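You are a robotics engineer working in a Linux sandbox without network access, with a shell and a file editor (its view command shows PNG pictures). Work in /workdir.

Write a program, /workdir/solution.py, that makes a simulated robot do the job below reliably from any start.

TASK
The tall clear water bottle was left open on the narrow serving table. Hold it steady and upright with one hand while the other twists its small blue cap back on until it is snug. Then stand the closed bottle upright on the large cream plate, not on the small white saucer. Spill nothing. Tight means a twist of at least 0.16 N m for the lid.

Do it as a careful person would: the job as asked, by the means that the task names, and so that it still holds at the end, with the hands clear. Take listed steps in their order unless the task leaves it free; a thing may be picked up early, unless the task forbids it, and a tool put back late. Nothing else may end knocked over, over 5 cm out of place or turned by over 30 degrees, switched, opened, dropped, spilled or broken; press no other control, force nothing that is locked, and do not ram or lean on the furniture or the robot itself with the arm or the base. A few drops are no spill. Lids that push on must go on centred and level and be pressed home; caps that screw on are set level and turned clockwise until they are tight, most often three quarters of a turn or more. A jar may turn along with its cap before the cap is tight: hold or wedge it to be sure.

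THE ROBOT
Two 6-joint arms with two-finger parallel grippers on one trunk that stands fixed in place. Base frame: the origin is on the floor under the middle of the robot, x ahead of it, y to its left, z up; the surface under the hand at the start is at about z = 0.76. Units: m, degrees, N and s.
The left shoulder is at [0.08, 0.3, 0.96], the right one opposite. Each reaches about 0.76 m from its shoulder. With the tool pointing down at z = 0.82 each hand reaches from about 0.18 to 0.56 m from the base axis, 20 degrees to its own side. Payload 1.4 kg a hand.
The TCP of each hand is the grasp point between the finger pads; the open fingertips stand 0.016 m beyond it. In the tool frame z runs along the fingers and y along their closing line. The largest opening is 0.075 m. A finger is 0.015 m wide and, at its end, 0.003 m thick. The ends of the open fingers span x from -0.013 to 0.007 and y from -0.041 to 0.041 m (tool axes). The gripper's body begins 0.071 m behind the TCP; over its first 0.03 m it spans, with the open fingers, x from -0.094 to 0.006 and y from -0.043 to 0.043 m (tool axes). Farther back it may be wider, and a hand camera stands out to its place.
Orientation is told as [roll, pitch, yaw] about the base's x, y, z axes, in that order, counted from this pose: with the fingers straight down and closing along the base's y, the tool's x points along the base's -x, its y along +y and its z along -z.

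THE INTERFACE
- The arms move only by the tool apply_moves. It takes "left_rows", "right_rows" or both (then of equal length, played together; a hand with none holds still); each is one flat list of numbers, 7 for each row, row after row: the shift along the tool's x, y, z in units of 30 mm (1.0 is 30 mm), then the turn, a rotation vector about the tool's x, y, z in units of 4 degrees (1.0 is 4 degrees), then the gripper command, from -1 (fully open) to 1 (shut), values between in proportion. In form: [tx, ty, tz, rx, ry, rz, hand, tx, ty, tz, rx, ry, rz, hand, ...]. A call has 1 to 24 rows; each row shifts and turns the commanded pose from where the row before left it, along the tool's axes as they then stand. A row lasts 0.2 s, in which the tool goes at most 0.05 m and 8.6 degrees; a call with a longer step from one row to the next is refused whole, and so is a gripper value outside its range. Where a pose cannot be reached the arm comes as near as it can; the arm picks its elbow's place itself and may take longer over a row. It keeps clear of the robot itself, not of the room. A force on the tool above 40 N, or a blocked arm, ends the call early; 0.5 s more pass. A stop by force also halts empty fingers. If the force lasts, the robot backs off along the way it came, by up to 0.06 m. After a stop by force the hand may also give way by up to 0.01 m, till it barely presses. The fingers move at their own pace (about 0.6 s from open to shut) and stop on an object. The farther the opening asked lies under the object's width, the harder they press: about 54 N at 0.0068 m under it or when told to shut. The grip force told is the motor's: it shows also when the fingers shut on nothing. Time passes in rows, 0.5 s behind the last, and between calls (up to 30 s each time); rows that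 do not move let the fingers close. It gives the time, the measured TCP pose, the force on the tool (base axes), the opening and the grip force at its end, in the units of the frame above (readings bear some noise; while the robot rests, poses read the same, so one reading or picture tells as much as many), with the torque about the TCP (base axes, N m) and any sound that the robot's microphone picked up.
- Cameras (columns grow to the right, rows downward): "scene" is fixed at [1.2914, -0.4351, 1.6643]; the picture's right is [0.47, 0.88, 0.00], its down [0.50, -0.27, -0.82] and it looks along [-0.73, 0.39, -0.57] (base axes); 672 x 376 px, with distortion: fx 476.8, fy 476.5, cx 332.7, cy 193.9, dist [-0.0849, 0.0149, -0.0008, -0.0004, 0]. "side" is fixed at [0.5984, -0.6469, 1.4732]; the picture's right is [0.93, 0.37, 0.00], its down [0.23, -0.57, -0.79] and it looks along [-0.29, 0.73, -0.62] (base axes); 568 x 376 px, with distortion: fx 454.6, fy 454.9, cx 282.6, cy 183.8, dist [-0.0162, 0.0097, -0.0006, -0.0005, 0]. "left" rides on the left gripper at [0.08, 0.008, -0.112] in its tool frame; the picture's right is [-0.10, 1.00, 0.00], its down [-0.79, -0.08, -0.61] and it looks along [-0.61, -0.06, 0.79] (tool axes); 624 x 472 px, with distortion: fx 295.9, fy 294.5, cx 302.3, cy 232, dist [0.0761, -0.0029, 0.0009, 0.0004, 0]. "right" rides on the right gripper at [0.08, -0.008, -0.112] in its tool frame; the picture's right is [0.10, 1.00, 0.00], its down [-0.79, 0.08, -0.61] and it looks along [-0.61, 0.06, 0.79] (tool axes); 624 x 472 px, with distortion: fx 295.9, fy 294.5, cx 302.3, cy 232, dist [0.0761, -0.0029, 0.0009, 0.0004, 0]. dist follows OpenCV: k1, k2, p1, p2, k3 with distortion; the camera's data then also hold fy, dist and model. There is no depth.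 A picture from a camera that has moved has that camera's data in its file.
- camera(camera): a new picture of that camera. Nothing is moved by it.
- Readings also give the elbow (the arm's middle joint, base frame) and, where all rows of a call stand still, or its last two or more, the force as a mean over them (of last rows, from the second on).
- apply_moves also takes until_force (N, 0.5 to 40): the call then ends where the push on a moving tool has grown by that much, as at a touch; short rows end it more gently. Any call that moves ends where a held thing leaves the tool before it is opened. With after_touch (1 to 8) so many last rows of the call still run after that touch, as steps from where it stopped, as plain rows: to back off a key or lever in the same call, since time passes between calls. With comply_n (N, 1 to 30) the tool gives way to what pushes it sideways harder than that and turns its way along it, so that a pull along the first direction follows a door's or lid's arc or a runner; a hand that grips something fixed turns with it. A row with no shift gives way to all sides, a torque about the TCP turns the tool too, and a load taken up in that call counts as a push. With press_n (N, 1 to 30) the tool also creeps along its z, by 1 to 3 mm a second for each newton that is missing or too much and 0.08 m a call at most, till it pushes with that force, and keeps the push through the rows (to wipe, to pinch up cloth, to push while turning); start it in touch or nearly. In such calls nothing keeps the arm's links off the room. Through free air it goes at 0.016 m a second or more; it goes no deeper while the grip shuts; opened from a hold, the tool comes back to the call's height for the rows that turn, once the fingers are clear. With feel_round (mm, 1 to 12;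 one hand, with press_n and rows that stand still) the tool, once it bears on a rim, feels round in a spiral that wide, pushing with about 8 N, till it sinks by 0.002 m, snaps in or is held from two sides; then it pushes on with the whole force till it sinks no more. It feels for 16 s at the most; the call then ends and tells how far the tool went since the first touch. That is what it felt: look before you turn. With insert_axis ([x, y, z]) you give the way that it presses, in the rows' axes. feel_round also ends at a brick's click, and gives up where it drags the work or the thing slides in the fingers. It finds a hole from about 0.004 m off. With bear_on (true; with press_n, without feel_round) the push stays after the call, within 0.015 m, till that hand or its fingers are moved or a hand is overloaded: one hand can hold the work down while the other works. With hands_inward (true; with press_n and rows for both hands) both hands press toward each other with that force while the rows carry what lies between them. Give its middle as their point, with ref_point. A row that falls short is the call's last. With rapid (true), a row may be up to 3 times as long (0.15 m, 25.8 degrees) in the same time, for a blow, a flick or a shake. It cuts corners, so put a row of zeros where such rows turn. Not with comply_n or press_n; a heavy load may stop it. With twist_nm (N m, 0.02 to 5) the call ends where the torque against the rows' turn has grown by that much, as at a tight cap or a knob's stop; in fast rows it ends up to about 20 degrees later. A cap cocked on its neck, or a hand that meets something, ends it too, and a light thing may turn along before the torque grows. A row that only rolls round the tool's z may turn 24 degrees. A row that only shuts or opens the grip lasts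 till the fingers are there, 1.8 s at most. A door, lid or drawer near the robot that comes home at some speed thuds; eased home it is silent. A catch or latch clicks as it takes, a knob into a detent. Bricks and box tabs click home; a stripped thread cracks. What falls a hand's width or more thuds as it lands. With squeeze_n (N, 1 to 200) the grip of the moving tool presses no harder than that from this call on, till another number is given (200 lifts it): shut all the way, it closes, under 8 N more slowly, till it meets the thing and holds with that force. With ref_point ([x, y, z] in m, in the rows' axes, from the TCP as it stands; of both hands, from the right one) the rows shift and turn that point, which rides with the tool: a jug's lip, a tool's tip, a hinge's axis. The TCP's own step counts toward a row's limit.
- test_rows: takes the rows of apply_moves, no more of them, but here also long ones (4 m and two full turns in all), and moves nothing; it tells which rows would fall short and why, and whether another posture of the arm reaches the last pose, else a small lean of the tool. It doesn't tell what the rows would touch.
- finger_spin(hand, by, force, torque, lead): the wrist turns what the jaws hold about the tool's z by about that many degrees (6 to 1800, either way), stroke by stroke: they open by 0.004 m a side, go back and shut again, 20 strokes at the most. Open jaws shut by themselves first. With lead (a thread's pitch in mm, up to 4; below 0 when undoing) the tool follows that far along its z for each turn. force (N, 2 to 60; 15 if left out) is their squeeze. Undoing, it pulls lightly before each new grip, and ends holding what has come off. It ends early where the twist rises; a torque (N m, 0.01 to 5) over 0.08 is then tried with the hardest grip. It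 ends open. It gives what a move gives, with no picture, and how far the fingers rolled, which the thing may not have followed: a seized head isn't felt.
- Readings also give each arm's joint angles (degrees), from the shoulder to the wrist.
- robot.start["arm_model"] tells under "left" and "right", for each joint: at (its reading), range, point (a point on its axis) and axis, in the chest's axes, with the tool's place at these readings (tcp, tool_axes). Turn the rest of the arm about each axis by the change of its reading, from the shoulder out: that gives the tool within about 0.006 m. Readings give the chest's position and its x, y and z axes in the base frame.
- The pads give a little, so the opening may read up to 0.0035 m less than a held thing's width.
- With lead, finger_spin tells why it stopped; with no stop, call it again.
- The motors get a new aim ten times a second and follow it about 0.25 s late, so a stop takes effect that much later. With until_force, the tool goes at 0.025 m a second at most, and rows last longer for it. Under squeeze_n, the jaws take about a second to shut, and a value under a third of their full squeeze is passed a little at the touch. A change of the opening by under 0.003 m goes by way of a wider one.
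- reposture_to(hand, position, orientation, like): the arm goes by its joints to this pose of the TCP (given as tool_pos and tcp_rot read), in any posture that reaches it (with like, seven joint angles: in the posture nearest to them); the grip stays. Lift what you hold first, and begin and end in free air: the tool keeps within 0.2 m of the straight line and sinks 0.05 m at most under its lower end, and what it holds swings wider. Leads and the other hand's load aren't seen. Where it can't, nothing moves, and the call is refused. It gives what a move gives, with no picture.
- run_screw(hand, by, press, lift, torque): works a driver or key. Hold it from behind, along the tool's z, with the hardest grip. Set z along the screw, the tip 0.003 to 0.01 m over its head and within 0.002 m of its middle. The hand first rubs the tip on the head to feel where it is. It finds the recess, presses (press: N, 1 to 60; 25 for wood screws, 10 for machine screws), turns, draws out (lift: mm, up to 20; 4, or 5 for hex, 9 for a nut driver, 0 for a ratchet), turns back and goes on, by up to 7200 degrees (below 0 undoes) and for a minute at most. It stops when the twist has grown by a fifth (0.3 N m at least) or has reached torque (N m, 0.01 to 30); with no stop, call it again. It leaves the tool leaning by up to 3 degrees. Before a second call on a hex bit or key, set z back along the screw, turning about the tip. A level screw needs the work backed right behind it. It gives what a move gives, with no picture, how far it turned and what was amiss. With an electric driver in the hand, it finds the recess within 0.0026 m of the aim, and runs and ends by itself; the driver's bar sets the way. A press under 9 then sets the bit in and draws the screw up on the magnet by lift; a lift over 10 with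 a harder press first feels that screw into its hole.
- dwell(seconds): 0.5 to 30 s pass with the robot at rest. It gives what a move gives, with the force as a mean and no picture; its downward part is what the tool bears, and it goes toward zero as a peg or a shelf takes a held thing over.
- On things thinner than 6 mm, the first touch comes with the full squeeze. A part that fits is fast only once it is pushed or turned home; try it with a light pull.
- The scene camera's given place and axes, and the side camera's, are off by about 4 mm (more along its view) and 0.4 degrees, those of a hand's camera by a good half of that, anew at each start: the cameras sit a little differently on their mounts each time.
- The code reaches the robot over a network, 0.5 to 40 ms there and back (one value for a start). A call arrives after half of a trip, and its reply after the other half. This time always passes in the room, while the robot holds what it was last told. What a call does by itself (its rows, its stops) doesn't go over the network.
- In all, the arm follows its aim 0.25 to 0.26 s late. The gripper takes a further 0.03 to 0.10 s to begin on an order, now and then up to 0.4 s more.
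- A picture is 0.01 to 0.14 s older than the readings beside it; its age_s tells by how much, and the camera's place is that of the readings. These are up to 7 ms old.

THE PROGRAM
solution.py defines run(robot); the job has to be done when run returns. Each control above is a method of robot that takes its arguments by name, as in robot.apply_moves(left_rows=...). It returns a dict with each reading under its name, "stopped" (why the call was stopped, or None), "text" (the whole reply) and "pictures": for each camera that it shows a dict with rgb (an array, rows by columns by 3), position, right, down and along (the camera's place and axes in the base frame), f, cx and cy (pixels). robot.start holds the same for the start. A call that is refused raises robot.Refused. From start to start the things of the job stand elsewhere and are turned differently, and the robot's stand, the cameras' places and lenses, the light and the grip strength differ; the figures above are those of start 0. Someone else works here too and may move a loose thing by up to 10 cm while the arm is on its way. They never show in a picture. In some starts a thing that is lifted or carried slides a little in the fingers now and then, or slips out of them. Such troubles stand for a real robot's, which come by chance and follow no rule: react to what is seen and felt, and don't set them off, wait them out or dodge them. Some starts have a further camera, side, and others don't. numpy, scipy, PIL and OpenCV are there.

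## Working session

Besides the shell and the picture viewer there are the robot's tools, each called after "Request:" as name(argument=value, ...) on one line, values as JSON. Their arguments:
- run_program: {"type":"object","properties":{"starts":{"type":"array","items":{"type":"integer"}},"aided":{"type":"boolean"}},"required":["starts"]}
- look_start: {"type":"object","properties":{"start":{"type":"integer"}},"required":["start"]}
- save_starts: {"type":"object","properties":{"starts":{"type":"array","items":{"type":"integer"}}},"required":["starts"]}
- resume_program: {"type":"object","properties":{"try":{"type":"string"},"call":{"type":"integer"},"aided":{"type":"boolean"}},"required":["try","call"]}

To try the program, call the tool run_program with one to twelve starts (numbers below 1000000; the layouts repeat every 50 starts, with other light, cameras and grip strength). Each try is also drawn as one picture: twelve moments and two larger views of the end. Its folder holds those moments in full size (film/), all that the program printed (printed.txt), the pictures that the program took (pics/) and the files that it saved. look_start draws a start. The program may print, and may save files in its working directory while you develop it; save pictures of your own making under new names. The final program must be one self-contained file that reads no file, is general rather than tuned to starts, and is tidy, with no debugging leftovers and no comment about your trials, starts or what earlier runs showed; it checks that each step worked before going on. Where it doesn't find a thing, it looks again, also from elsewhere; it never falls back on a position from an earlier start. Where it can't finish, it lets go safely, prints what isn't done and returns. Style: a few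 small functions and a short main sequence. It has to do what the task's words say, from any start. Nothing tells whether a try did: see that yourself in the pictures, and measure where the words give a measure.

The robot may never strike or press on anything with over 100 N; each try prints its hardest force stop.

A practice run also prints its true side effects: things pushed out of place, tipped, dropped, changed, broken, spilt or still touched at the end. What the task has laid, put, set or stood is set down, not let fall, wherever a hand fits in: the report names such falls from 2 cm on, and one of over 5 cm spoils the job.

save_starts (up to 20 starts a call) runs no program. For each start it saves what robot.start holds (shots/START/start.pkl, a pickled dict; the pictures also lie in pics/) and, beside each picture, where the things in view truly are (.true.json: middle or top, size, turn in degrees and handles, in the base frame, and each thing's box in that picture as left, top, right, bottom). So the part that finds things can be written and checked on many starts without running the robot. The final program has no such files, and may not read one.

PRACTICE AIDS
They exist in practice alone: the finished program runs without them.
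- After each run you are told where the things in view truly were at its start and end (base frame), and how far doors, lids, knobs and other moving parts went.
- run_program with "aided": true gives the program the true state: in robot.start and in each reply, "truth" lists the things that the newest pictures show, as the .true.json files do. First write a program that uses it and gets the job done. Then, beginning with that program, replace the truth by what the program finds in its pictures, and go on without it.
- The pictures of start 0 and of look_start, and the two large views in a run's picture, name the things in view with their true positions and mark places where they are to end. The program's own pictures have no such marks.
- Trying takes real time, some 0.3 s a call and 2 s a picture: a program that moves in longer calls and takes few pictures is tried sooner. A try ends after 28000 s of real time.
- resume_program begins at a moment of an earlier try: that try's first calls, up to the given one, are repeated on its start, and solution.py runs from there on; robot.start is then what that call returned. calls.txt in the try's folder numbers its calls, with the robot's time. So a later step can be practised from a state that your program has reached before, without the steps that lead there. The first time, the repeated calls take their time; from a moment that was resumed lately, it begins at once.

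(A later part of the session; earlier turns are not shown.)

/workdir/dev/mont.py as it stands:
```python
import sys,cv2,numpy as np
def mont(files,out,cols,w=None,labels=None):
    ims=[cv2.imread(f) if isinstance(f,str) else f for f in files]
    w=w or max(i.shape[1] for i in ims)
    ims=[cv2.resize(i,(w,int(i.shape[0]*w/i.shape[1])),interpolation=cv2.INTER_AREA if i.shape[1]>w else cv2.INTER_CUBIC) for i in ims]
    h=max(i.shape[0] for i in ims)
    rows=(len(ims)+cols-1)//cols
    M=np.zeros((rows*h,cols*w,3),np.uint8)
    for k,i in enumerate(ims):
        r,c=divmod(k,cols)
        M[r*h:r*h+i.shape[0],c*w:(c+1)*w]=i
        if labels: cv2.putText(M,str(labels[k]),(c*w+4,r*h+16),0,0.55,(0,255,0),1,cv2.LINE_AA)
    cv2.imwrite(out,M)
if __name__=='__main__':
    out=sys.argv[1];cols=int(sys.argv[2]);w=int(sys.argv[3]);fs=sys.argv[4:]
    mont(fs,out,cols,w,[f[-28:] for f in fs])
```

```bash
cd /workdir/dev; cat p2_see.py
```

```text
# ---------------------------------------------------------------- seeing
# A pose is (x, y, z, lean_x, lean_y): the foot of a round thing and the slant of its axis.
# Pixels and picture directions are complex numbers, column + 1j * row.

class View:
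    """A picture, with the means to score how well the outlines of round things lie on its edges."""

    def __init__(self, picture, doubt=0.025):
        self.lens, self.doubt = picture, doubt
        self.origin = np.array(picture["position"], float)
        self.axes = np.array([picture[key] for key in ("right", "down", "along")], float)
        rgb = picture["rgb"].astype(np.float32)
        colour = np.log(rgb + 15)
        self.layers = {"light": colour.mean(2), "blue": colour[..., 2] - colour[..., 0], "tint": (rgb[..., 2] - rgb[..., 0]) / 100}

    def table_poses(self):
        """Upright poses on the table within the arms' range, about three pixels apart."""
        lens = self.lens
        rows, columns = np.mgrid[0:lens["rgb"].shape[0]:3, 0:lens["rgb"].shape[1]:3].reshape(2, -1)
        rays = np.c_[(columns - lens["cx"]) / lens["f"], (rows - lens["cy"]) / lens["fy"], np.ones(len(rows))] @ self.axes
        rays = rays[rays[:, 2] < -0.1]
        feet = self.origin + rays * (TABLE - self.origin[2]) / rays[:, 2:]
        feet = feet[(feet[:, 0] > -0.1) & (np.hypot(feet[:, 0], abs(feet[:, 1]) - 0.3) < 0.85)][:30000]
        return np.c_[feet, np.zeros((len(feet), 2))]

    def lathe(self, poses, radius, height, angle):
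        """Pixels of points on round things; angle 0 faces the camera and rising angles run anticlockwise."""
        foot, axis = poses[:, :3] - self.origin, axis_of(poses)
        side = unit(np.cross(foot, axis))
        frame = np.float32(np.stack([foot, axis, np.cross(side, axis), side]) @ self.axes.T).transpose(0, 2, 1)[..., None]
        radius, height, angle = np.float32(radius), np.float32(height), np.float32(np.radians(angle))
        x, y, depth = frame[0] + height * frame[1] + radius * np.cos(angle) * frame[2] + radius * np.sin(angle) * frame[3]
        x, y, lens = x / np.maximum(depth, 1e-3), y / np.maximum(depth, 1e-3), self.lens
        square = np.minimum(x * x + y * y, 2)
        bend = 1 + square * (float(lens["dist"][0]) + square * float(lens["dist"][1]))
        return x * bend * float(lens["f"]) + float(lens["cx"]) + 1j * (y * bend * float(lens["fy"]) + float(lens["cy"]))

    def flanks(self, poses, low, high, count=6):
        """Pixels of the two silhouette lines of a cone, given by (radius, height) at its ends."""
        radius, height = np.linspace(low, high, count).T
        away = self.origin - poses[:, None, :3]
        taper = (high[0] - low[0]) / (high[1] - low[1])
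        cosine = (radius + taper * (away[..., 2] - height)) / np.hypot(away[..., 0], away[..., 1])
        angle = np.degrees(np.arccos(np.clip(cosine, -0.9, 0.9)))
        return self.lathe(poses, radius, height, angle), self.lathe(poses, radius, height, -angle)[:, ::-1]

    def mean(self, pixels, layer):
        return sample(self.layers[layer], pixels).mean(1)

    @lru_cache(16)
    def edges(self, layer, blur, power, faint):
        image = cv2.GaussianBlur(self.layers[layer], (0, 0), 0.8)
        slope = (cv2.Sobel(image, -1, 1, 0) + 1j * cv2.Sobel(image, -1, 0, 1)) / 8
        field = (slope / np.hypot(abs(slope), faint)) ** power
        return cv2.GaussianBlur(np.dstack([field.real, field.imag]), (0, 0), blur)

    def match(self, curves, layer, blur, signed=True, faint=0.04):
        """-1..1 for each curve: how far the layer has an edge along it (if signed: rising to its left)."""
        power, step = 1 if signed else 2, np.diff(curves)
        field = sample(self.edges(layer, blur, power, faint), curves[:, 1:] - step / 2)
        normal = (-1j * step / (abs(step) + 1e-9)) ** power
        return (field[..., 0] * normal.real + field[..., 1] * normal.imag).mean(1)


def sample(image, pixels):
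    return cv2.remap(image, np.float32(pixels.real), np.float32(pixels.imag), cv2.INTER_LINEAR)


def axis_of(pose):
    return unit(np.concatenate([pose[..., 3:5], np.ones_like(pose[..., :1])], -1))


NEAR_ARC = np.linspace(-65, 65, 8)
BODY = [((0.0304, 0.01), (0.0304, 0.058)), ((0.0315, 0.062), (0.0315, 0.13)), ((0.029, 0.14), (0.014, 0.18))]


def bottle_outline(view, poses, blur):
    return np.mean([view.match(line, "light", blur, signed=False) for cone in BODY for line in view.flanks(poses, *cone)], 0)


def bottle_from_afar(view, poses, blur):
    """The bottle's outline, with a pale label that has a blue lower border."""
    low, high = (view.lathe(poses, 0.0315, height, NEAR_ARC) for height in (0.0625, 0.1085))
    sides = sum(view.match(line, "light", blur) for line in view.flanks(poses, (0.0315, 0.07), (0.0315, 0.108), 4))
    label = sides - view.match(high, "light", blur) + view.match(view.lathe(poses, 0.0315, 0.059, NEAR_ARC), "blue", blur)
    below, pale, above = (view.mean(view.lathe(poses, radius, height, NEAR_ARC[2:6]), "light")
                          for radius, height in ((0.03, 0.035), (0.0315, 0.092), (0.022, 0.16)))
    return (0.6 * bottle_outline(view, poses, blur) + 0.1 * label) * np.clip(0.7 + 2 * (pale - np.minimum(below, above)), 0.7, 1)


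def bottle_close(view, poses, blur):
    """The bottle's outline and its label: a blue border, low at the back and high in front, and a blue line on top."""
    def border(height, blur):
        arc = view.lathe(poses, 0.0315, height, NEAR_ARC)
        return view.match(arc, "light", blur) - view.match(arc, "blue", blur)

    foot = view.match(view.lathe(poses, 0.0315, 0.061, NEAR_ARC), "blue", blur)
    inner = np.minimum(0.8 * border(0.064, blur).clip(0) + 1.2 * border(0.0775, max(blur, 2)).clip(0), 1.6)
    return 0.55 * bottle_outline(view, poses, blur) + 0.09 * (1.5 * foot + inner - border(0.108, blur))


def cap_lying(view, poses, blur):
    """A blue disc: the near half of its lower rim and the far half of its upper one."""
    angle = np.r_[np.linspace(-90, 90, 9), np.linspace(90, 270, 9), -90]
    outline = view.lathe(poses, 0.0155, np.r_[[0] * 9, [0.013] * 9, 0], angle)
    inside = view.mean(view.lathe(poses, 0.008, 0.008, np.arange(0, 360, 60)), "blue")
    return view.match(outline, "blue", blur, faint=0.08) * np.clip(0.7 + inside, 0, 1)


def drum(view, poses, blur, radius, low, high):
    """The near lower rim and the sides of a blue cylinder."""
    angle = np.r_[[-85] * 4, np.linspace(-75, 75, 13), [85] * 4]
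    height = np.interp(range(len(angle)), [0, 3, 17, 20], [high, low, low, high])
    return view.match(view.lathe(poses, radius, height, angle), "tint", blur, faint=0.15)


def cap_held(view, poses, blur):
    return drum(view, poses, blur, 0.0155, 0, 0.009)


def neck_open(view, poses, blur):
    """The blue ring round the bottle's neck; the pose is that of the mouth above it."""
    inner = view.lathe(poses, 0.0144, -0.0123, np.linspace(-100, 100, 17))
    return (drum(view, poses, blur, 0.0157, -0.0159, -0.0123) - view.match(inner, "tint", blur, faint=0.15)) / 2


def neck_capped(view, poses, blur):
    """The ring and the cap above it; the pose is that of the mouth."""
    return drum(view, poses, blur, 0.0157, -0.0159, 0.003)


def cap_on_rim(view, poses, blur):
    """The cap level with the mouth. In place of a slant the pose holds the cap's offset from the mouth, 1 mm a degree."""
    cap, offset = poses * [1, 1, 1, 0, 0], np.degrees(poses[:, 3:]) / 1000 @ np.eye(2, 5)
    return 0.4 * cap_held(view, cap, blur) + 0.6 * neck_open(view, cap - offset, blur)


def plate_lying(view, poses, blur):
    """A pale disc of the large plate's size."""
    return view.match(view.lathe(poses, 0.099, 0.02, np.linspace(0, 360, 33)), "light", blur, faint=0.08)


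CLUTTER = {bottle_from_afar: 0.48, cap_lying: 0.66, plate_lying: 0.6}


def fit(view, thing, guess, sideways, along, up=0.0, lean=0.0, count=2000):
    """The best pose of a thing within the given distances (m) and lean (degrees) of a guess, and its score."""
    ahead = unit((guess[:3] - view.origin) * [1, 1, 0])
    across, lean = np.cross(UP, ahead), np.radians(lean)
    spread = np.zeros((5, 5))
    spread[:3, :3], spread[3:, 3:] = [sideways * across, along * ahead, up * UP], lean * np.eye(2)
    random = np.random.default_rng(0)
    steps = random.uniform(-1, 1, (4 * count, 5))
    for stage, blur in enumerate((3, 2, 2, 1, 1, 1, 0.5, 0.5, 0.5)):
        scores = thing(view, guess + steps @ spread, blur)
        best = steps[np.argsort(-scores)[:max(count // 40 >> stage, 4)]]
        shape = np.r_[0.12 * 0.6 ** stage * np.eye(5), (best - best.mean(0)) / np.sqrt(4 * len(best))]
        steps = random.permutation(np.resize(best, (count, 5))) + random.normal(size=(count, len(shape))) @ shape
        steps = np.r_[best, steps.clip(-1.3, 1.3)]
    return guess + best[0] @ spread, float(scores.max())


@lru_cache(48)
def sightings(view, thing, most=3):
    """The likeliest places of a thing on the table in one view, as (foot, score)."""
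    poses, found = view.table_poses(), []
    scores = thing(view, poses, 2) if len(poses) else []
    while len(poses) and len(found) < most:
        peak = poses[np.argmax(scores)]
        size = np.linalg.norm(peak[:3] - view.origin)
        pose, score = fit(view, thing, peak, 0.01 * size, 0.03 * size, 0.4 * view.doubt, 100 * view.doubt, count=200)
        found.append((pose[:3], score))
        others = np.linalg.norm(poses - peak, axis=1) > 0.05
        poses, scores = poses[others], scores[others]
    return found


def locate(views, thing, near=None, hidden=0.0):
    """The place on the table that the views agree on best for a thing of which a share may be hidden, or None."""
    floor = CLUTTER[thing] * (1 - hidden)
    seen = [(foot, (score - floor) ** 2, view) for view in views for foot, score in sightings(view, thing)
            if score > floor and (near is None or apart(foot, near) < 0.17)]
    groups = [[max(close, key=lambda sight: sight[1]) for view in views
               if (close := [sight for sight in seen if sight[2] is view and apart(sight[0], foot) < 0.06])]
              for foot, _, _ in seen]
    best = max(groups, key=lambda group: sum(vote for _, vote, _ in group), default=[])
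    if sum(vote for _, vote, _ in best) < 0.03:
        return None
    weights = [vote / view.doubt ** 2 for _, vote, view in best]
    return at_height(np.average([foot for foot, _, _ in best], 0, weights), TABLE)


def fixed_views(robot):
    return [View(robot.camera(camera=name)["pictures"][name], doubt=0.012)
            for name in ("scene", "side") if name in robot.start["pictures"]]
```

```bash
cd /workdir/dev; sed -n 1,420p p3_job.py
```

```text
# ---------------------------------------------------------------- finding

STATIONS = [("right", 45, 62), ("right", 10, 70), ("right", -25, 72), ("left", -45, 60), ("left", 0, 72),
            ("left", 45, 84), ("left", 90, 84), ("left", 20, 62), ("left", -25, 84),
            ("right", -45, 62), ("right", -10, 60), ("right", 25, 84)]


def park(arm, yaw=None, pitch=70):
    """Raise the hand above everything and draw it in; there its reading shows what it is commanded to."""
    if arm.aim[2] < 1.02:
        arm.move(arm.aim + 0.03 * UP, arm.aim_rot, speed=0.08)
        arm.move(at_height(arm.aim, 1.05), facing(yaw_of(arm.aim_rot), min(65, pitch_of(arm.aim_rot) + 25)))
    yaw = {"left": 0, "right": -20}[arm.name] if yaw is None else yaw
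    arm.move(arm.polar(0.25, yaw, 1.08), facing(yaw, pitch), speed=0.24)
    if np.linalg.norm(arm.aim - arm.pos) > 0.009 or np.linalg.norm(angles(arm.aim_rot @ arm.rot.T)) > 2:
        note('RESYNC',arm.name,mm(arm.aim-arm.pos),show=True) #D
        arm.aim, arm.aim_rot = arm.pos, arm.rot
        arm.move(arm.goal)


def survey(arms, things):
    """Look over the table with the given arms, from one station after another, until the things are found."""
    views = fixed_views(arms[0].robot)
    stations = [(arm, yaw, pitch) for name, yaw, pitch in STATIONS for arm in arms if arm.name == name]
    for count, (arm, yaw, pitch) in enumerate(stations, 1):
        park(arm, yaw, pitch)
        views.append(arm.look())
        if count >= 2 * len(arms) + 1:
            places = [locate(views, thing) for thing in things]
            if all(place is not None for place in places):
                for arm in arms:
                    park(arm)
                return places
    raise Trouble("not everything was found on the table")


def table_spots(bottle, cap, plate):
    """Free places that must be on the table, since they lie between things that stand on it."""
    shares = np.linspace(0, 1, 16)
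    ends = [plate + 0.06 * heading(yaw) for yaw in range(0, 360, 45)]
    spots = [(1 - a) * (bottle + b * (cap - bottle)) + a * end for a in shares for b in shares[:12:2] for end in ends]
    return [spot for spot in np.unique(np.round(spots, 2), axis=0) if apart(spot, plate) > 0.16]


def best_spot(spots, cost, allowed=lambda spot: True):
    spot = next((spot for spot in sorted(spots, key=cost) if allowed(spot)), None)
    if spot is None:
        raise Trouble("no free place is within reach")
    return spot


# ---------------------------------------------------------------- the bottle

GRIP_HEIGHT, GRIP_PITCH, STAND_OFF = 0.093, 17, 0.11
BOTTLE_HEIGHT, BOTTLE_WEIGHT, PLATE_FLOOR = 0.213, 4.4, TABLE + 0.007


def side_yaw(arm, foot, back):
    """The heading for holding a bottle at this place with room before the trunk to come from so far back, or None."""
    grip = at_height(foot, TABLE + GRIP_HEIGHT)
    for offset in (0, 15, -15, 30, -30, 45, -45, 60, -60):
        yaw = arm.bearing(foot) + offset
        way, rot = heading(yaw), facing(yaw, GRIP_PITCH)
        heel = grip - (back + 0.12) * way
        if apart(heel, arm.base) > 0.19 and (heel[0] > 0.215 or abs(heel[1]) > 0.3) and all(
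                arm.reaches(p, rot) for p in (grip + 0.05 * UP + 0.015 * way, grip - back * way, grip - back * way + 0.04 * UP)):
            return yaw
    return None


def side_grip(pose, yaw, back):
    """The tool pose that is square to the bottle and so far short of holding it."""
    tilt = Rotation.align_vectors(axis_of(pose), UP)[0].as_matrix()
    return pose[:3] + tilt @ (GRIP_HEIGHT * UP - back * heading(yaw)), tilt @ facing(yaw, GRIP_PITCH)


def holds_bottle(arm):
    """Whether the fingers are on the bottle's body, about where they first gripped it."""
    return arm.grip > 0 and 0.057 < arm.gap < 0.068 and arm.grip_height < arm.first_height + 0.02


def take_bottle(arm, foot):
    """Close in on the bottle from the side, steering by the hand's camera, and grip it."""
    yaw = side_yaw(arm, foot, STAND_OFF)
    if yaw is None:
        raise Trouble("the bottle is out of reach")
    away = -STAND_OFF * heading(yaw)
    arm.fingers(-1)
    arm.move(at_height(foot + 1.3 * away, 1.02), facing(yaw, 55))
    seen = locate([arm.look()] + fixed_views(arm.robot), bottle_from_afar, near=foot)
    note('hover',arm.name,seen if seen is None else mm(seen-foot),SPY.tr()) #D
    if seen is not None and apart(seen, foot) > 0.045:
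        raise Trouble("the bottle has been moved")
    arm.reach(at_height(foot + 1.15 * away, TABLE + GRIP_HEIGHT + 0.035), facing(yaw, GRIP_PITCH + 5))
    pose, score = fit(arm.look(), bottle_close, np.r_[foot, 0, 0], 0.05, 0.05, 0.045, 7, count=5000)
    note('first',score,mm(pose[:3]-foot),np.degrees(pose[3:]).round(1),SPY.tr()) #D
    for back in (0.085, 0.055, 0.055, 0.055):
        if score < 0.5:
            break
        arm.reach(*side_grip(pose, yaw, back), speed=0.08)
        before, (pose, score) = pose, fit(arm.look(), bottle_close, pose, 0.015, 0.02, 0.015, 4)
        note('close',score,mm(pose[:3]-foot),np.degrees(pose[3:]).round(1),SPY.tr()) #D
        if back < 0.06 and score >= 0.5 and abs((pose - before)[:3] @ heading(yaw + 90)) < 0.002:
            arm.reach(*side_grip(pose, yaw, 0.03), speed=0.05)
            arm.reach(*side_grip(pose, yaw, 0), speed=0.05)
            note('before',SPY.tr()) #D
            arm.fingers(1, squeeze_n=40)
            arm.first_height = arm.grip_height = arm.pos[2] - TABLE
            note('grip',arm.gap*1e3,mm(arm.pos),SPY.tr()) #D
            if holds_bottle(arm):
                return
            break
    let_go(arm)
    raise Trouble("the bottle was not gripped")


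def let_go(arm):
    """Stand the bottle if it hangs, open the hand and draw it back."""
    if arm.load:
        set_down(arm)
    arm.fingers(-1)
    arm.move(arm.aim - 0.075 * heading(yaw_of(arm.aim_rot)) + 0.005 * UP, arm.aim_rot, speed=0.06)


def watch_grip(arm):
    """See by its label whether the bottle has slid down in the fingers, and note how high it is held now."""
    if arm.gap < 0.057:
        return
    axis, slid = arm.rot @ facing(0, GRIP_PITCH)[2], arm.grip_height - arm.first_height
    guess = np.r_[arm.pos - (GRIP_HEIGHT + slid + 0.019) * axis, axis[:2] / axis[2]]
    pose, score = fit(arm.look(), bottle_close, guess, 0.006, 0.014, 0.027, 5, count=1200)
    seen = (arm.pos - pose[:3]) @ axis_of(pose) - GRIP_HEIGHT
    note('watch',score,m1(seen),m1(slid),'true',m1(arm.pos[2]-arm.first_height-(truth('b')[2]-.1065)),show=bool(score<.5 or seen>slid+.008)) #D
    if score > 0.45 and seen > slid + 0.008:
        arm.grip_height = arm.first_height + seen


def carry(arm, spot, onto_plate=False):
    """Bring the held bottle to hang low over a spot, in short steps, watching the grip after each."""
    yaw = side_yaw(arm, spot, 0.075)
    if yaw is None:
        raise Trouble("the place for the bottle is out of reach")
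    rot, weight, stop = turn((yaw - yaw_of(arm.goal_rot)) * UP) @ arm.goal_rot, BOTTLE_WEIGHT, None
    for _ in range(40):
        height, gap = TABLE + arm.grip_height + (0.04 if onto_plate else 0.025), arm.gap
        length, degrees, along = arm.arc(at_height(arm.goal, height), arm.goal_rot, at_height(spot, height), rot)
        hanging = arm.load and arm.goal[2] > height - 0.001
        if hanging and length < 0.001:
            return
        share = 1 / np.ceil(max(length / 0.045, degrees / 12)) if hanging else 0
        stop = arm.bear([along(0), along(share)] if stop else [along(share)], weight)
        note('carry',round(share,2),weight,mm(arm.pos-arm.goal),'lag',mm(arm.aim-arm.pos),arm.gap*1e3,SPY.tr()) #D
        if arm.pos[2] > height + 0.022 or arm.gap < gap - 0.004:
            catch_slip(arm, *along(share / 2), on_rim=onto_plate and 0.04 < apart(arm.pos, spot) < 0.14)
        elif not stop:
            weight = np.clip(weight + 40 * (height - 0.005 - arm.pos[2]), 3.8, 5.8)
            watch_grip(arm)
    raise Trouble("the bottle did not get to its place")


def catch_slip(arm, pos, rot, on_rim):
    """The bottle has slid down and stands near a pose. Give it up for a new grip, unless it is safer to keep hold."""
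    arm.slips += 1
    if arm.gap < 0.018:
        arm.bear([(arm.pos + 0.02 * UP, arm.rot)], 0)
    else:
        unload(arm, at_height(pos, arm.pos[2] - 0.005), rot)
    arm.grip_height = arm.pos[2] - TABLE
    note('SLID',mm(arm.grip_height-arm.first_height),arm.gap*1e3,SPY.tr(),show=True) #D
    if arm.gap < 0.018 or (arm.slips < 5 and not on_rim and side_yaw(arm, pos, STAND_OFF) is not None):
        raise Trouble("the bottle slipped in the hand")


def unload(arm, pos, rot):
    """Go down to a pose, and lower still until the bottle stands and no longer pulls the hand down."""
    for _ in range(4):
        if not arm.bear([(pos, rot)], 0) and arm.pos[2] > pos[2]:
            return
        pos = at_height(pos, min(pos[2], arm.pos[2] - 0.005))


def set_down(arm, level=TABLE):
    """Stand the bottle on what is under it."""
    unload(arm, at_height(arm.goal, level + arm.grip_height - 0.003), arm.goal_rot)
    arm.grip_height = arm.pos[2] - level
    note('set down',mm(arm.pos-arm.goal),mm(arm.grip_height-arm.first_height),arm.gap*1e3,SPY.tr()) #D


# ---------------------------------------------------------------- the cap

PINCH, FINGERTIP = np.array([-0.002, 0, 0.010]), np.array([0.007, 0, 0.016])
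SEAT_DEPTH, TIGHT, OVER_BOTTLE = 0.0065, 0.33, 1.03


def steepest(arm, points, flattest=42):
    """The steepest pitch at which the hand reaches all these points."""
    return next((pitch for pitch in range(90, flattest, -4)
                 if all(arm.reaches(point, facing(arm.bearing(point), pitch), 2) for point in points)), flattest)


def pinch(foot, rot, clearance):
    """Where the tool is when its pads are beside a cap and its tips so far above the cap's lower rim."""
    return at_height(foot - rot @ PINCH, foot[2] + clearance - (rot @ FINGERTIP)[2])


def holds_cap(arm):
    return arm.grip > 0 and 0.026 < arm.gap < 0.036


def find_cap(arm, guess, sideways, up):
    pose, score = fit(arm.look(), cap_lying, np.r_[guess, 0, 0], sideways, sideways, up, 6, count=int(1500 + 70000 * sideways))
    note('cap',score,mm(pose[:3]-guess),np.degrees(pose[3:]).round(1),round(pitch_of(arm.rot)),SPY.tr()) #D
    if score < 0.6:
        raise Trouble("the cap is not where it was seen")
    return pose[:3]


def take_cap(arm, place, most_pitch, slack):
    """Come down on the cap, if it lies within the slack of its place, steering by the hand's camera; pinch and lift it."""
    way = heading(yaw := arm.bearing(place))
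    above = place + 0.13 * UP - 0.04 * way
    arm.fingers(-1)
    arm.move(above, facing(yaw, min(most_pitch + 12, steepest(arm, [above]))))
    foot = find_cap(arm, place, 0.08, 0.04)
    if apart(foot, place) > slack:
        raise Trouble("the cap has been moved")
    arm.pitch = min(most_pitch, steepest(arm, [foot + 0.015 * (UP + way), foot + 0.06 * UP]))
    note('cap hover',arm.pitch) #D
    rot = facing(arm.bearing(foot), arm.pitch)
    arm.move(pinch(foot, rot, 0.055) - 0.015 * way, rot, speed=0.1)
    foot = find_cap(arm, foot, 0.03, 0.03)
    for clearance, window in ((0.025, 0.012), (0.016, 0.006)):
        arm.reach(pinch(foot, rot, clearance), speed=0.1)
        foot = find_cap(arm, foot, window, window)
    arm.reach(pinch(foot, rot, 0.003), speed=0.04)
    arm.glide(arm.aim - 0.006 * UP, arm.aim_rot, speed=0.02)
    note('cap low',mm(arm.pos-pinch(foot, rot, 0)),SPY.tr()) #D
    arm.picked_at = arm.aim, arm.aim_rot
    arm.fingers(1, squeeze_n=20)
    note('cap grip',arm.gap*1e3,SPY.tr()) #D
    arm.move(arm.goal + 0.04 * UP, speed=0.06)
    if not holds_cap(arm):
        raise Trouble("the cap was not gripped")


def put_cap_back(arm):
    """Lay the held cap down where it was picked up."""
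    pos, rot = arm.picked_at
    arm.move(at_height(pos, OVER_BOTTLE), rot)
    arm.reach(pos + 0.04 * UP)
    arm.move(pos, speed=0.03)
    arm.fingers(-1)


def find_cap_in_hand(arm, view):
    """The middle of the held cap's lower rim, in the tool's axes."""
    guess = arm.pos - pinch(np.zeros(3), arm.rot, 0.004)
    pose, score = fit(view, cap_held, np.r_[guess, 0, 0], 0.004, 0.006, 0.007)
    note('in hand',score,m1(pose[:3]-guess),SPY.tr()) #D
    if score < 0.3 or not holds_cap(arm):
        raise Trouble("the cap slipped in the hand")
    return arm.rot.T @ (pose[:3] - arm.pos)


def find_mouth(view, thing, guess, sideways, up):
    pose, score = fit(view, thing, np.r_[guess, 0, 0], sideways, sideways, up, count=int(600 + 100000 * sideways))
    note(thing.__name__,score,m1(pose[:3]-guess)) #D
    if score < 0.4:
        raise Trouble("the bottle's neck is not where it should be")
    return pose[:3]


def hover(arm, mouth):
    """Bring the cap down to just over the mouth. Returns where it is held and the pose to command for landing."""
    for window, height in ((0.03, 0.028), (0.012, 0.014), (0.006, None)):
        view = arm.look()
        held, mouth = find_cap_in_hand(arm, view), find_mouth(view, neck_open, mouth, window, 0.7 * window)
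        if height:
            arm.reach(mouth - arm.goal_rot @ held + height * UP, speed=0.06)
    return held, arm.aim + mouth - arm.pos - arm.rot @ held


def land(arm, aim):
    """Come down at a place until the cap is borne, always from the same side so that friction errs alike."""
    top = aim + 0.012 * UP
    corners = [arm.aim, at_height(arm.aim, top[2]), top + 0.01 * heading(arm.bearing(aim) + 135), top, aim]
    arm.play([(pos, arm.aim_rot) for a, b in zip(corners, corners[1:]) for pos in np.linspace(a, b, 4)[1:]])
    for _ in range(7):
        height = arm.pos[2]
        arm.glide(arm.aim - 0.004 * UP, arm.aim_rot, speed=0.025)
        if height - arm.pos[2] < 0.0015:
            return
    raise Trouble("the cap was lowered and met nothing")


def next_offset(misses):
    """Given the seen offsets (ahead, aside) from the mouth at which the cap stayed on the rim, the likeliest one to fit."""
    grid = np.mgrid[-4:4.1:0.25, -3:3.1:0.25].reshape(2, -1).T / 1000

    def fits(offsets):
        return np.exp(-(np.linalg.norm(grid[:, None] - offsets, axis=2) / 0.0011) ** 4)

    odds = (4 + (((grid - [0.0005, 0]) / [0.0012, 0.0007]) ** 2).sum(1)) ** -3 * np.prod(1 - 0.9 * fits(misses), axis=1)
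    return grid[np.argmax(fits(grid) @ odds)]


def seat_cap(arm, mouth):
    """Set the cap down on the mouth again and again, mending its place, until it sinks in. Returns the mouth."""
    held, aim = hover(arm, mouth)
    axes = turn(yaw_of(arm.goal_rot) * UP)[:, :2]
    aim, rim, misses = aim + axes @ [0.002, 0.001] + 0.004 * UP, 0, []
    while len(misses) < 16 and holds_cap(arm):
        land(arm, aim)
        cap = arm.pos + arm.rot @ held
        if arm.pos[2] < rim - 0.004:
            note('SEATED after',len(misses),'want',m1(want),SPY.tr(),show=True) #D
            return find_mouth(arm.look(), neck_capped, cap + SEAT_DEPTH * UP, 0.004, 0.004)
        pose, score = fit(arm.look(), cap_on_rim, np.r_[cap, 0, 0], 0.004, 0.006, 0.007, 9, count=1500)
        note('rest',score,'off',fmt(np.degrees(pose[3:])@axes[:2],1),'true',m1((truth('c')-truth('b'))@axes),'moved',m1(pose[:3]-cap),SPY.tr()) #D
        if score < 0.4:
            raise Trouble("the cap is not seen on the mouth")
        held, rim = arm.rot.T @ (pose[:3] - arm.pos), arm.pos[2]
        misses.append(np.degrees(pose[3:]) / 1000 @ axes[:2])
        aim = at_height(aim + axes @ (next_offset(misses) - misses[-1]), arm.aim[2] + 0.008)
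        want=next_offset(misses) #D
    raise Trouble("the cap did not go onto the neck")


def stroke_ends(arm, mouth, pitch, other_yaw):
    """The headings from and to which the hand can turn the cap while it stays clear of the other hand."""
    ends, least, most = [], other_yaw + min(60, 2 * (90 - pitch)), other_yaw + 125
    for step in (5, -5):
        yaw = middle = arm.bearing(mouth)
        while abs(yaw - middle) < 70 and (yaw < most if step > 0 else yaw > least) and arm.reaches(
                pinch(mouth, rot := facing(yaw + step, pitch), -0.008), rot, 3):
            yaw += step
        ends.append(yaw)
    return ends


def swing(arm, centre, degrees, sink=0.0, **options):
    """Turn the hand about the upright line through a point."""
    shares = np.linspace(0, 1, int(abs(degrees) / 6.5) + 2)[1:]
    return arm.play([(centre + turn(s * degrees * UP) @ (arm.aim - centre) - s * sink * UP, turn(s * degrees * UP) @ arm.aim_rot)
                     for s in shares], **options)


def stroke(arm, mouth, end):
    """Turn the held cap clockwise up to a heading and let go of it. Returns the angle and whether it is tight."""
    begin = yaw_of(arm.rot)
    resisted = swing(arm, mouth, min(end - yaw_of(arm.aim_rot), 0), 0.002, twist_nm=0.22)
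    ms=[arm.moment[2]] #D
    for _ in range(7 if resisted else 0):
        if arm.moment[2] < TIGHT:
            swing(arm, mouth, -2.5)
            ms.append(arm.moment[2]) #D
    result = begin - yaw_of(arm.rot), bool(resisted and arm.moment[2] >= TIGHT)
    note('stroke',bool(resisted),result[0],ms,arm.gap*1e3,SPY.tr(),show=result[1]) #D
    arm.glide(arm.pos, arm.rot)
    arm.fingers(-0.4)
    return result


def regrip(arm, mouth, yaw, pitch):
    """Turn the open hand back to a heading, centre it on the cap and pinch. Returns the mouth."""
    arm.glide(pinch(mouth, rot := facing(yaw_of(arm.rot), pitch), -0.003), rot, speed=0.06)
    swing(arm, mouth, yaw - yaw_of(rot))
    rot = facing(yaw, pitch)
    for window in (0.016, 0.01, 0.008, 0.008):
        mouth = find_mouth(arm.look(), neck_capped, mouth, window, window)
        if np.linalg.norm(pinch(mouth, rot, -0.005) - arm.pos) < 0.002:
            break
        arm.reach(pinch(mouth, rot, -0.005), rot, speed=0.04)
    arm.fingers(1, squeeze_n=20)
    if not holds_cap(arm):
        raise Trouble("the cap was not gripped again")
    return arm.pos - pinch(np.zeros(3), arm.rot, -0.005)


# ---------------------------------------------------------------- the job

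class Job:
    """The steps of the job, and what is known of its state."""

    def __init__(self, robot):
        self.robot, self.left, self.right = robot, Arm(robot, "left"), Arm(robot, "right")
        self.cap = self.plate = self.spots = self.mouth = None
        self.turned, self.cap_tried, self.tight, self.done = 0.0, False, False, False

    def next_step(self):
        if not holds_bottle(self.left):
            return self.hold_bottle
        if self.tight:
            return self.stand_on_plate
        if self.mouth is not None:
            return self.tighten_cap
        return self.put_cap_on if holds_cap(self.right) else self.fetch_cap

    def work_spot(self, bottle, allowed=lambda spot: True):
        """The place for the bottle at which the right hand turns best and still has room to pick up the cap."""
        left, right = self.left, self.right

        def room(spot):
            return (spot - right.base) @ heading(right.bearing(self.cap) + 90)

        def cost(spot):
            return (max(apart(spot, right.base), 0.36) + 0.1 * apart(spot, left.base) + 3 * max(0.14 - room(spot), 0)
                    + 0.04 * (spot is not bottle))

        handy = [spot for spot in self.spots if 0.37 < apart(spot, left.base) < 0.64]
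        return best_spot(handy + [bottle], cost, lambda spot: room(spot) > 0.1 and allowed(spot))

    def look_round(self):
        """Find the things that the job still needs. Returns the bottle's place."""
        arms = [self.right, self.left]
        for arm in arms:
            park(arm)
        if self.mouth is not None or holds_cap(self.right):
            bottle, self.plate = survey(arms, [bottle_from_afar, plate_lying])
```

```bash
cd /workdir/dev; sed -n '420,$p' p3_job.py; cat dbg.py build.sh
```

```text
            bottle, self.plate = survey(arms, [bottle_from_afar, plate_lying])
        else:
            bottle, self.cap, self.plate = survey(arms, [bottle_from_afar, cap_lying, plate_lying])
            self.spots = table_spots(bottle, self.cap, self.plate)
        note('survey',mm((bottle-truth('b'))[:2]),mm((self.cap-truth('c'))[:2]),mm((self.plate-truth('p'))[:2])) #D
        return bottle

    def hold_bottle(self):
        """Get the bottle into the left hand; the right hand first passes it along if it stands out of reach."""
        left, right = self.left, self.right
        if left.grip > 0:
            bottle = at_height(left.goal, TABLE)
            let_go(left)
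        else:
            bottle = self.look_round()
        if self.tight and apart(bottle, self.plate) < 0.04:
            self.done = True
            return
        if side_yaw(left, bottle, STAND_OFF) is None and not holds_cap(right):
            spot = self.work_spot(bottle, lambda spot: spot is not bottle and side_yaw(right, spot, 0.075) is not None)
            take_bottle(right, bottle)
            try:
                carry(right, spot + at_height(right.goal - bottle, 0))
            finally:
                let_go(right)
            park(right)
            bottle = spot
        take_bottle(left, bottle)

    def fetch_cap(self):
        """Bring the bottle to where it is out of the right hand's way and pick up the cap."""
        left, right, bottle = self.left, self.right, at_height(self.left.goal, TABLE)
        if self.cap_tried:
            self.cap = survey([right], [cap_lying])[0]
        spot = self.work_spot(bottle)
        if apart(spot, bottle) > 0.015:
            carry(left, spot)
            return set_down(left)
        slack, self.cap_tried = 0.08 if self.cap_tried else 0.04, True
        take_cap(right, self.cap, steepest(right, [at_height(bottle + 0.015 * heading(right.bearing(bottle)), OVER_BOTTLE)]), slack)

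    def put_cap_on(self):
        """Lift the cap straight up, bring it across to the bottle and seat it."""
        right, mouth = self.right, at_height(self.left.pos, TABLE + BOTTLE_HEIGHT)
        above = at_height(right.aim, OVER_BOTTLE)
        right.move(above, facing(right.bearing(above), min(right.pitch, steepest(right, [above], 26))))
        rot = facing(right.bearing(mouth), right.pitch)
        right.reach(at_height(mouth - rot @ PINCH, OVER_BOTTLE), rot)
        self.mouth, self.turned = seat_cap(right, mouth), 0.0

    def tighten_cap(self):
        """Turn the seated cap stroke by stroke until the wrist feels that it is tight."""
        right, left_yaw = self.right, yaw_of(self.left.rot)
        ends = {pitch: stroke_ends(right, self.mouth, pitch, left_yaw) for pitch in range(90, 41, -6)}
        pitch = max(ends, key=lambda pitch: min(ends[pitch][0] - ends[pitch][1], 110) + 0.5 * pitch)
        note('ranges',pitch,np.round(ends[pitch]),left_yaw) #D
        if holds_cap(right):
            self.turned += stroke(right, self.mouth, stroke_ends(right, self.mouth, right.pitch, left_yaw)[1])[0]
        else:
            rot = facing(right.bearing(self.mouth), pitch)
            right.reach(pinch(self.mouth, rot, 0.04), rot)
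            self.mouth = find_mouth(right.look(), neck_capped, self.mouth, 0.02, 0.015)
        while self.turned < 720:
            self.mouth = regrip(right, self.mouth, ends[pitch][0], pitch)
            angle, resisted = stroke(right, self.mouth, ends[pitch][1])
            self.turned += max(angle, 10)
            if resisted and self.turned > 170:
                note('turned',self.turned,show=True) #D
                self.tight = True
                return park(right)
        raise Trouble("the cap does not get tight")

    def stand_on_plate(self):
        """Carry the bottle until it is seen to hang over the middle of the plate, set it down and let go."""
        left = self.left
        for _ in range(4):
            plate = locate(fixed_views(self.robot), plate_lying, self.plate, hidden=0.4)
            note('plate',plate if plate is None else mm((plate-truth('p'))[:2]),mm((truth('b')-truth('p'))[:2]),SPY.tr()) #D
            self.plate = self.plate if plate is None else plate
            if apart(left.goal, self.plate) < 0.015:
                break
            carry(left, self.plate, onto_plate=True)
        set_down(left, PLATE_FLOOR)
        height = PLATE_FLOOR + left.first_height
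        foot = at_height(left.pos, height - GRIP_HEIGHT)
        let_go(left)
        left.move(at_height(left.goal, height + 0.01))
        pose, score = fit(left.look(), bottle_close, np.r_[foot, 0, 0], 0.025, 0.025, 0.025, 7, count=4000)
        note('end',score,np.degrees(pose[3:]).round(1),mm((truth('b')-truth('p'))[:2]),SPY.tr(),show=True) #D
        if score < 0.5:
            raise Trouble("the bottle is not seen standing on the plate")
        self.done = True

    def back_off(self):
        """After a step has failed, put down a bottle that still hangs and bring the right hand clear."""
        left, right = self.left, self.right
        if left.load:
            let_go(left)
            park(left)
        if self.mouth is not None and not self.tight:
            right.fingers(-0.4)
        if holds_cap(right):
            right.move(right.aim + 0.03 * UP, right.aim_rot, speed=0.06)
        else:
            park(right)

    def leave(self):
        """Let go of whatever is still held and bring both hands clear."""
        if self.left.grip > 0:
            let_go(self.left)
        park(self.left)
        if holds_cap(self.right):
            put_cap_back(self.right)
        park(self.right)


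def attempt(robot, step):
    """Run a step and tell whether it worked."""
    try:
        step()
    except (Trouble, robot.Refused) as trouble:
        print("Trouble:", trouble)
        note('TROUBLE',trouble,SPY.tr(),show=True) #D
        return False
    return True


def run(robot):
    job, troubles = Job(robot), 0
    for _ in range(60):
        if not attempt(robot, job.next_step()):
            troubles += 1
            attempt(robot, job.back_off)
        if job.done or troubles == 16:
            break
    attempt(robot, job.leave)
    fixed_views(robot);note('time',SPY.last['time'],show=True) #D
    print("Done." if job.done else "Not done: the bottle is not on the plate" + ("." if job.tight else " and its cap is not tight."))


# ======== development wrapper (not part of the final program)
import pickle, sys, traceback
def fmt(v,n=3): return np.array2string(np.asarray(v,float),precision=n,suppress_small=True,floatmode='fixed',separator=',',max_line_width=200).replace(' ','')
SPY=None
class Spy:
    def __init__(s,robot):
        s.robot=robot; s.start=robot.start; s.Refused=robot.Refused; s.log=[]; s.T={}; s.last=robot.start; s.n=0; s.calls=[]
        s.take(robot.start)
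    def take(s,r):
        for t in r.get('truth') or []: s.T[t['name']]=t
    def who(s):
        f=sys._getframe(2);n=[]
        while f and len(n)<8:
            n.append(f.f_code.co_name);f=f.f_back
        return [x for x in n if x not in('look','play','glide','move','reach','fingers','call','<listcomp>','<genexpr>','<lambda>','fixed_views')][0]
    def __getattr__(s,name):
        def call(*a,**k):
            r=getattr(s.robot,name)(*a,**k); s.take(r); s.n+=1; who=s.who()
            if name=='camera':
                r2=dict(r);r2['reply']={x:y for x,y in s.last.items() if x not in('pictures','arm_model')};r2['T']=dict(s.T);r2['n']=s.n
                s.log.append((who,k['camera'],r2))
            else:
                s.last=r; s.calls.append((s.n,who,name,k,{x:y for x,y in r.items() if x not in('pictures','text')}))
                t=[l for l in r['text'].split('\n') if not l.startswith(('left','right','chest','time','stops so','stopped in'))]
                t+=[l[:40] for l in r['text'].split('\n') if 'out of reach' in l]
                if r['stopped'] and 'torque grew' not in r['stopped']: t.append(r['stopped'][:70])
                if t: note('TEXT',who,t,show=True)
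            return r
        return call
    def tr(s):
        return ' '.join(f"{k}{mm(s.T[n]['centre'])}t{s.T[n].get('tilt')}"+(f"y{s.T[n].get('yaw'):.0f}" if k=='C' else '') for k,n in(('B','water bottle'),('C','lid')) if n in s.T)
LOGF=open('notes.txt','w',buffering=1)
def note(*a,show=False):
  for f in [LOGF]+[sys.stdout]*show:
    print(f"[{SPY.n} p{len(SPY.log)-1}]",*[fmt(x) if isinstance(x,np.ndarray) else (round(float(x),2) if isinstance(x,(float,np.floating)) else x) for x in a],file=f)
def truth(name): return np.array(SPY.T.get({'b':'water bottle','c':'lid','p':'side plate'}[name],{'centre':[0,0,0]})['centre'])
def mm(v): return fmt(np.asarray(v)*1e3,0).replace('.','')
def m1(v): return fmt(np.asarray(v)*1e3,1)
real_run=run
def run(robot):
    global SPY
    SPY=Spy(robot)
    try: real_run(SPY)
    except Exception: traceback.print_exc(file=sys.stdout)
    finally:
        pickle.dump(SPY.log,open('log.pkl','wb')); pickle.dump((SPY.calls,{k:v for k,v in robot.start.items() if k!='pictures'}),open('calls.pkl','wb'))
#!/bin/sh
cd /workdir/dev; cat p0_head.py p1_arm.py p2_see.py p3_job.py $1 dbg.py > ../solution.py; python -c "import ast;ast.parse(open('/workdir/solution.py').read())"
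```

```bash
cd /workdir; ls runs | tail -12; for d in runs/046*; do echo $d; grep -c TROUBLE $d/notes.txt; done; cat dev/t46.py; cat dev/lib.py | head -60
```

```text
042_start224
043_start201
044_start201
045_start201
046_start152
046_start153
046_start196
046_start201
046_start204
046_start205
046_start206
046_start224
runs/046_start152
1
runs/046_start153
0
runs/046_start196
2
runs/046_start201
0
runs/046_start204
0
runs/046_start205
0
runs/046_start206
0
runs/046_start224
2
from lib import *
run,a,b=sys.argv[1],int(sys.argv[2]),int(sys.argv[3])
C,st=pickle.load(open(f'../runs/{run}/calls.pkl','rb'))
class R: start=st
arm=Arm(R,'right'); aim,rot=arm.pos,arm.rot
for n,who,name,k,r in C:
    if 'right_rows' not in k: continue
    for row in np.reshape(k['right_rows'],(-1,7)):
        aim=aim+rot@row[:3]*.03; rot=rot@turn(row[3:6]*4)
    arm.read(r)
    if a<=n<=b: print(n,who,len(k['right_rows'])//7,'pos',fmt(arm.pos*1e3,0),f"y{yaw_of(arm.rot):.1f} p{pitch_of(arm.rot):.1f}",'lag',fmt((aim-arm.pos)*1e3,0),fmt(angles(rot@arm.rot.T),1),'j',fmt(np.delete(r['right_joint angles'],2),1),'cmd',fmt(arm.posture(aim,rot)[0]-np.delete(r['right_joint angles'],2),1),(r['stopped'] or '')[:30])
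    if r['stopped']: aim,rot=arm.pos,arm.rot
import os
os.environ['OMP_NUM_THREADS']=os.environ['OPENBLAS_NUM_THREADS']='1'
import sys,pickle,glob,time; sys.path.insert(0,'/workdir/dev')
for f in ('p0_head','p1_arm','p2_see'): exec(compile(open(f'/workdir/dev/{f}.py').read(),f,'exec'))
from mont import mont
import geo
def fmt(v,n=3): return np.array2string(np.asarray(v,float),precision=n,suppress_small=True,floatmode='fixed',separator=',',max_line_width=200).replace(' ','')
class Rec(View):
    def match(s,c,*a,**k):
        s.curves.append(c); return View.match(s,c,*a,**k)
def curves(view,thing,pose):
    r=Rec(view.lens); r.curves=[]; thing(r,pose[None],1); return r.curves
def draw(view,items,box=None,S=2,gamma=.65,rad=1.5):
    im=cv2.resize(view.lens['rgb'][:,:,::-1].copy(),None,fx=S,fy=S,interpolation=cv2.INTER_CUBIC)
    im=(255*(im/255)**gamma).astype(np.uint8)
    for cs,col in items:
      for c in cs:
        for z in c.ravel():
            if abs(z)<5000: cv2.circle(im,(int(((z.real+.5)*S-.5)*16),int(((z.imag+.5)*S-.5)*16)),int(rad*16),col,-1,cv2.LINE_AA,4)
    if box is not None:
        P=300*S;im=cv2.copyMakeBorder(im,P,P,P,P,0);b=[int(np.clip(x,-290,900))*S+P for x in box];im=im[b[1]:b[3],b[0]:b[2]]
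    return im
def around(view,p,w,h=None):
    z=view.lathe(np.r_[p[:3],0,0][None],0,0,[0])[0,0];h=h or w;return (z.real-w,z.imag-h,z.real+w,z.imag+h)
def log(run): return pickle.load(open(glob.glob(f'/workdir/runs/{run}')[0]+'/log.pkl','rb'))
def runs(pat): return sorted((r.split('/')[-1] for r in glob.glob(f'/workdir/runs/{pat}')),key=lambda r:(r[:3],int(r.split('start')[1])))
NAME={'b':'water bottle','c':'lid','p':'side plate'}
```

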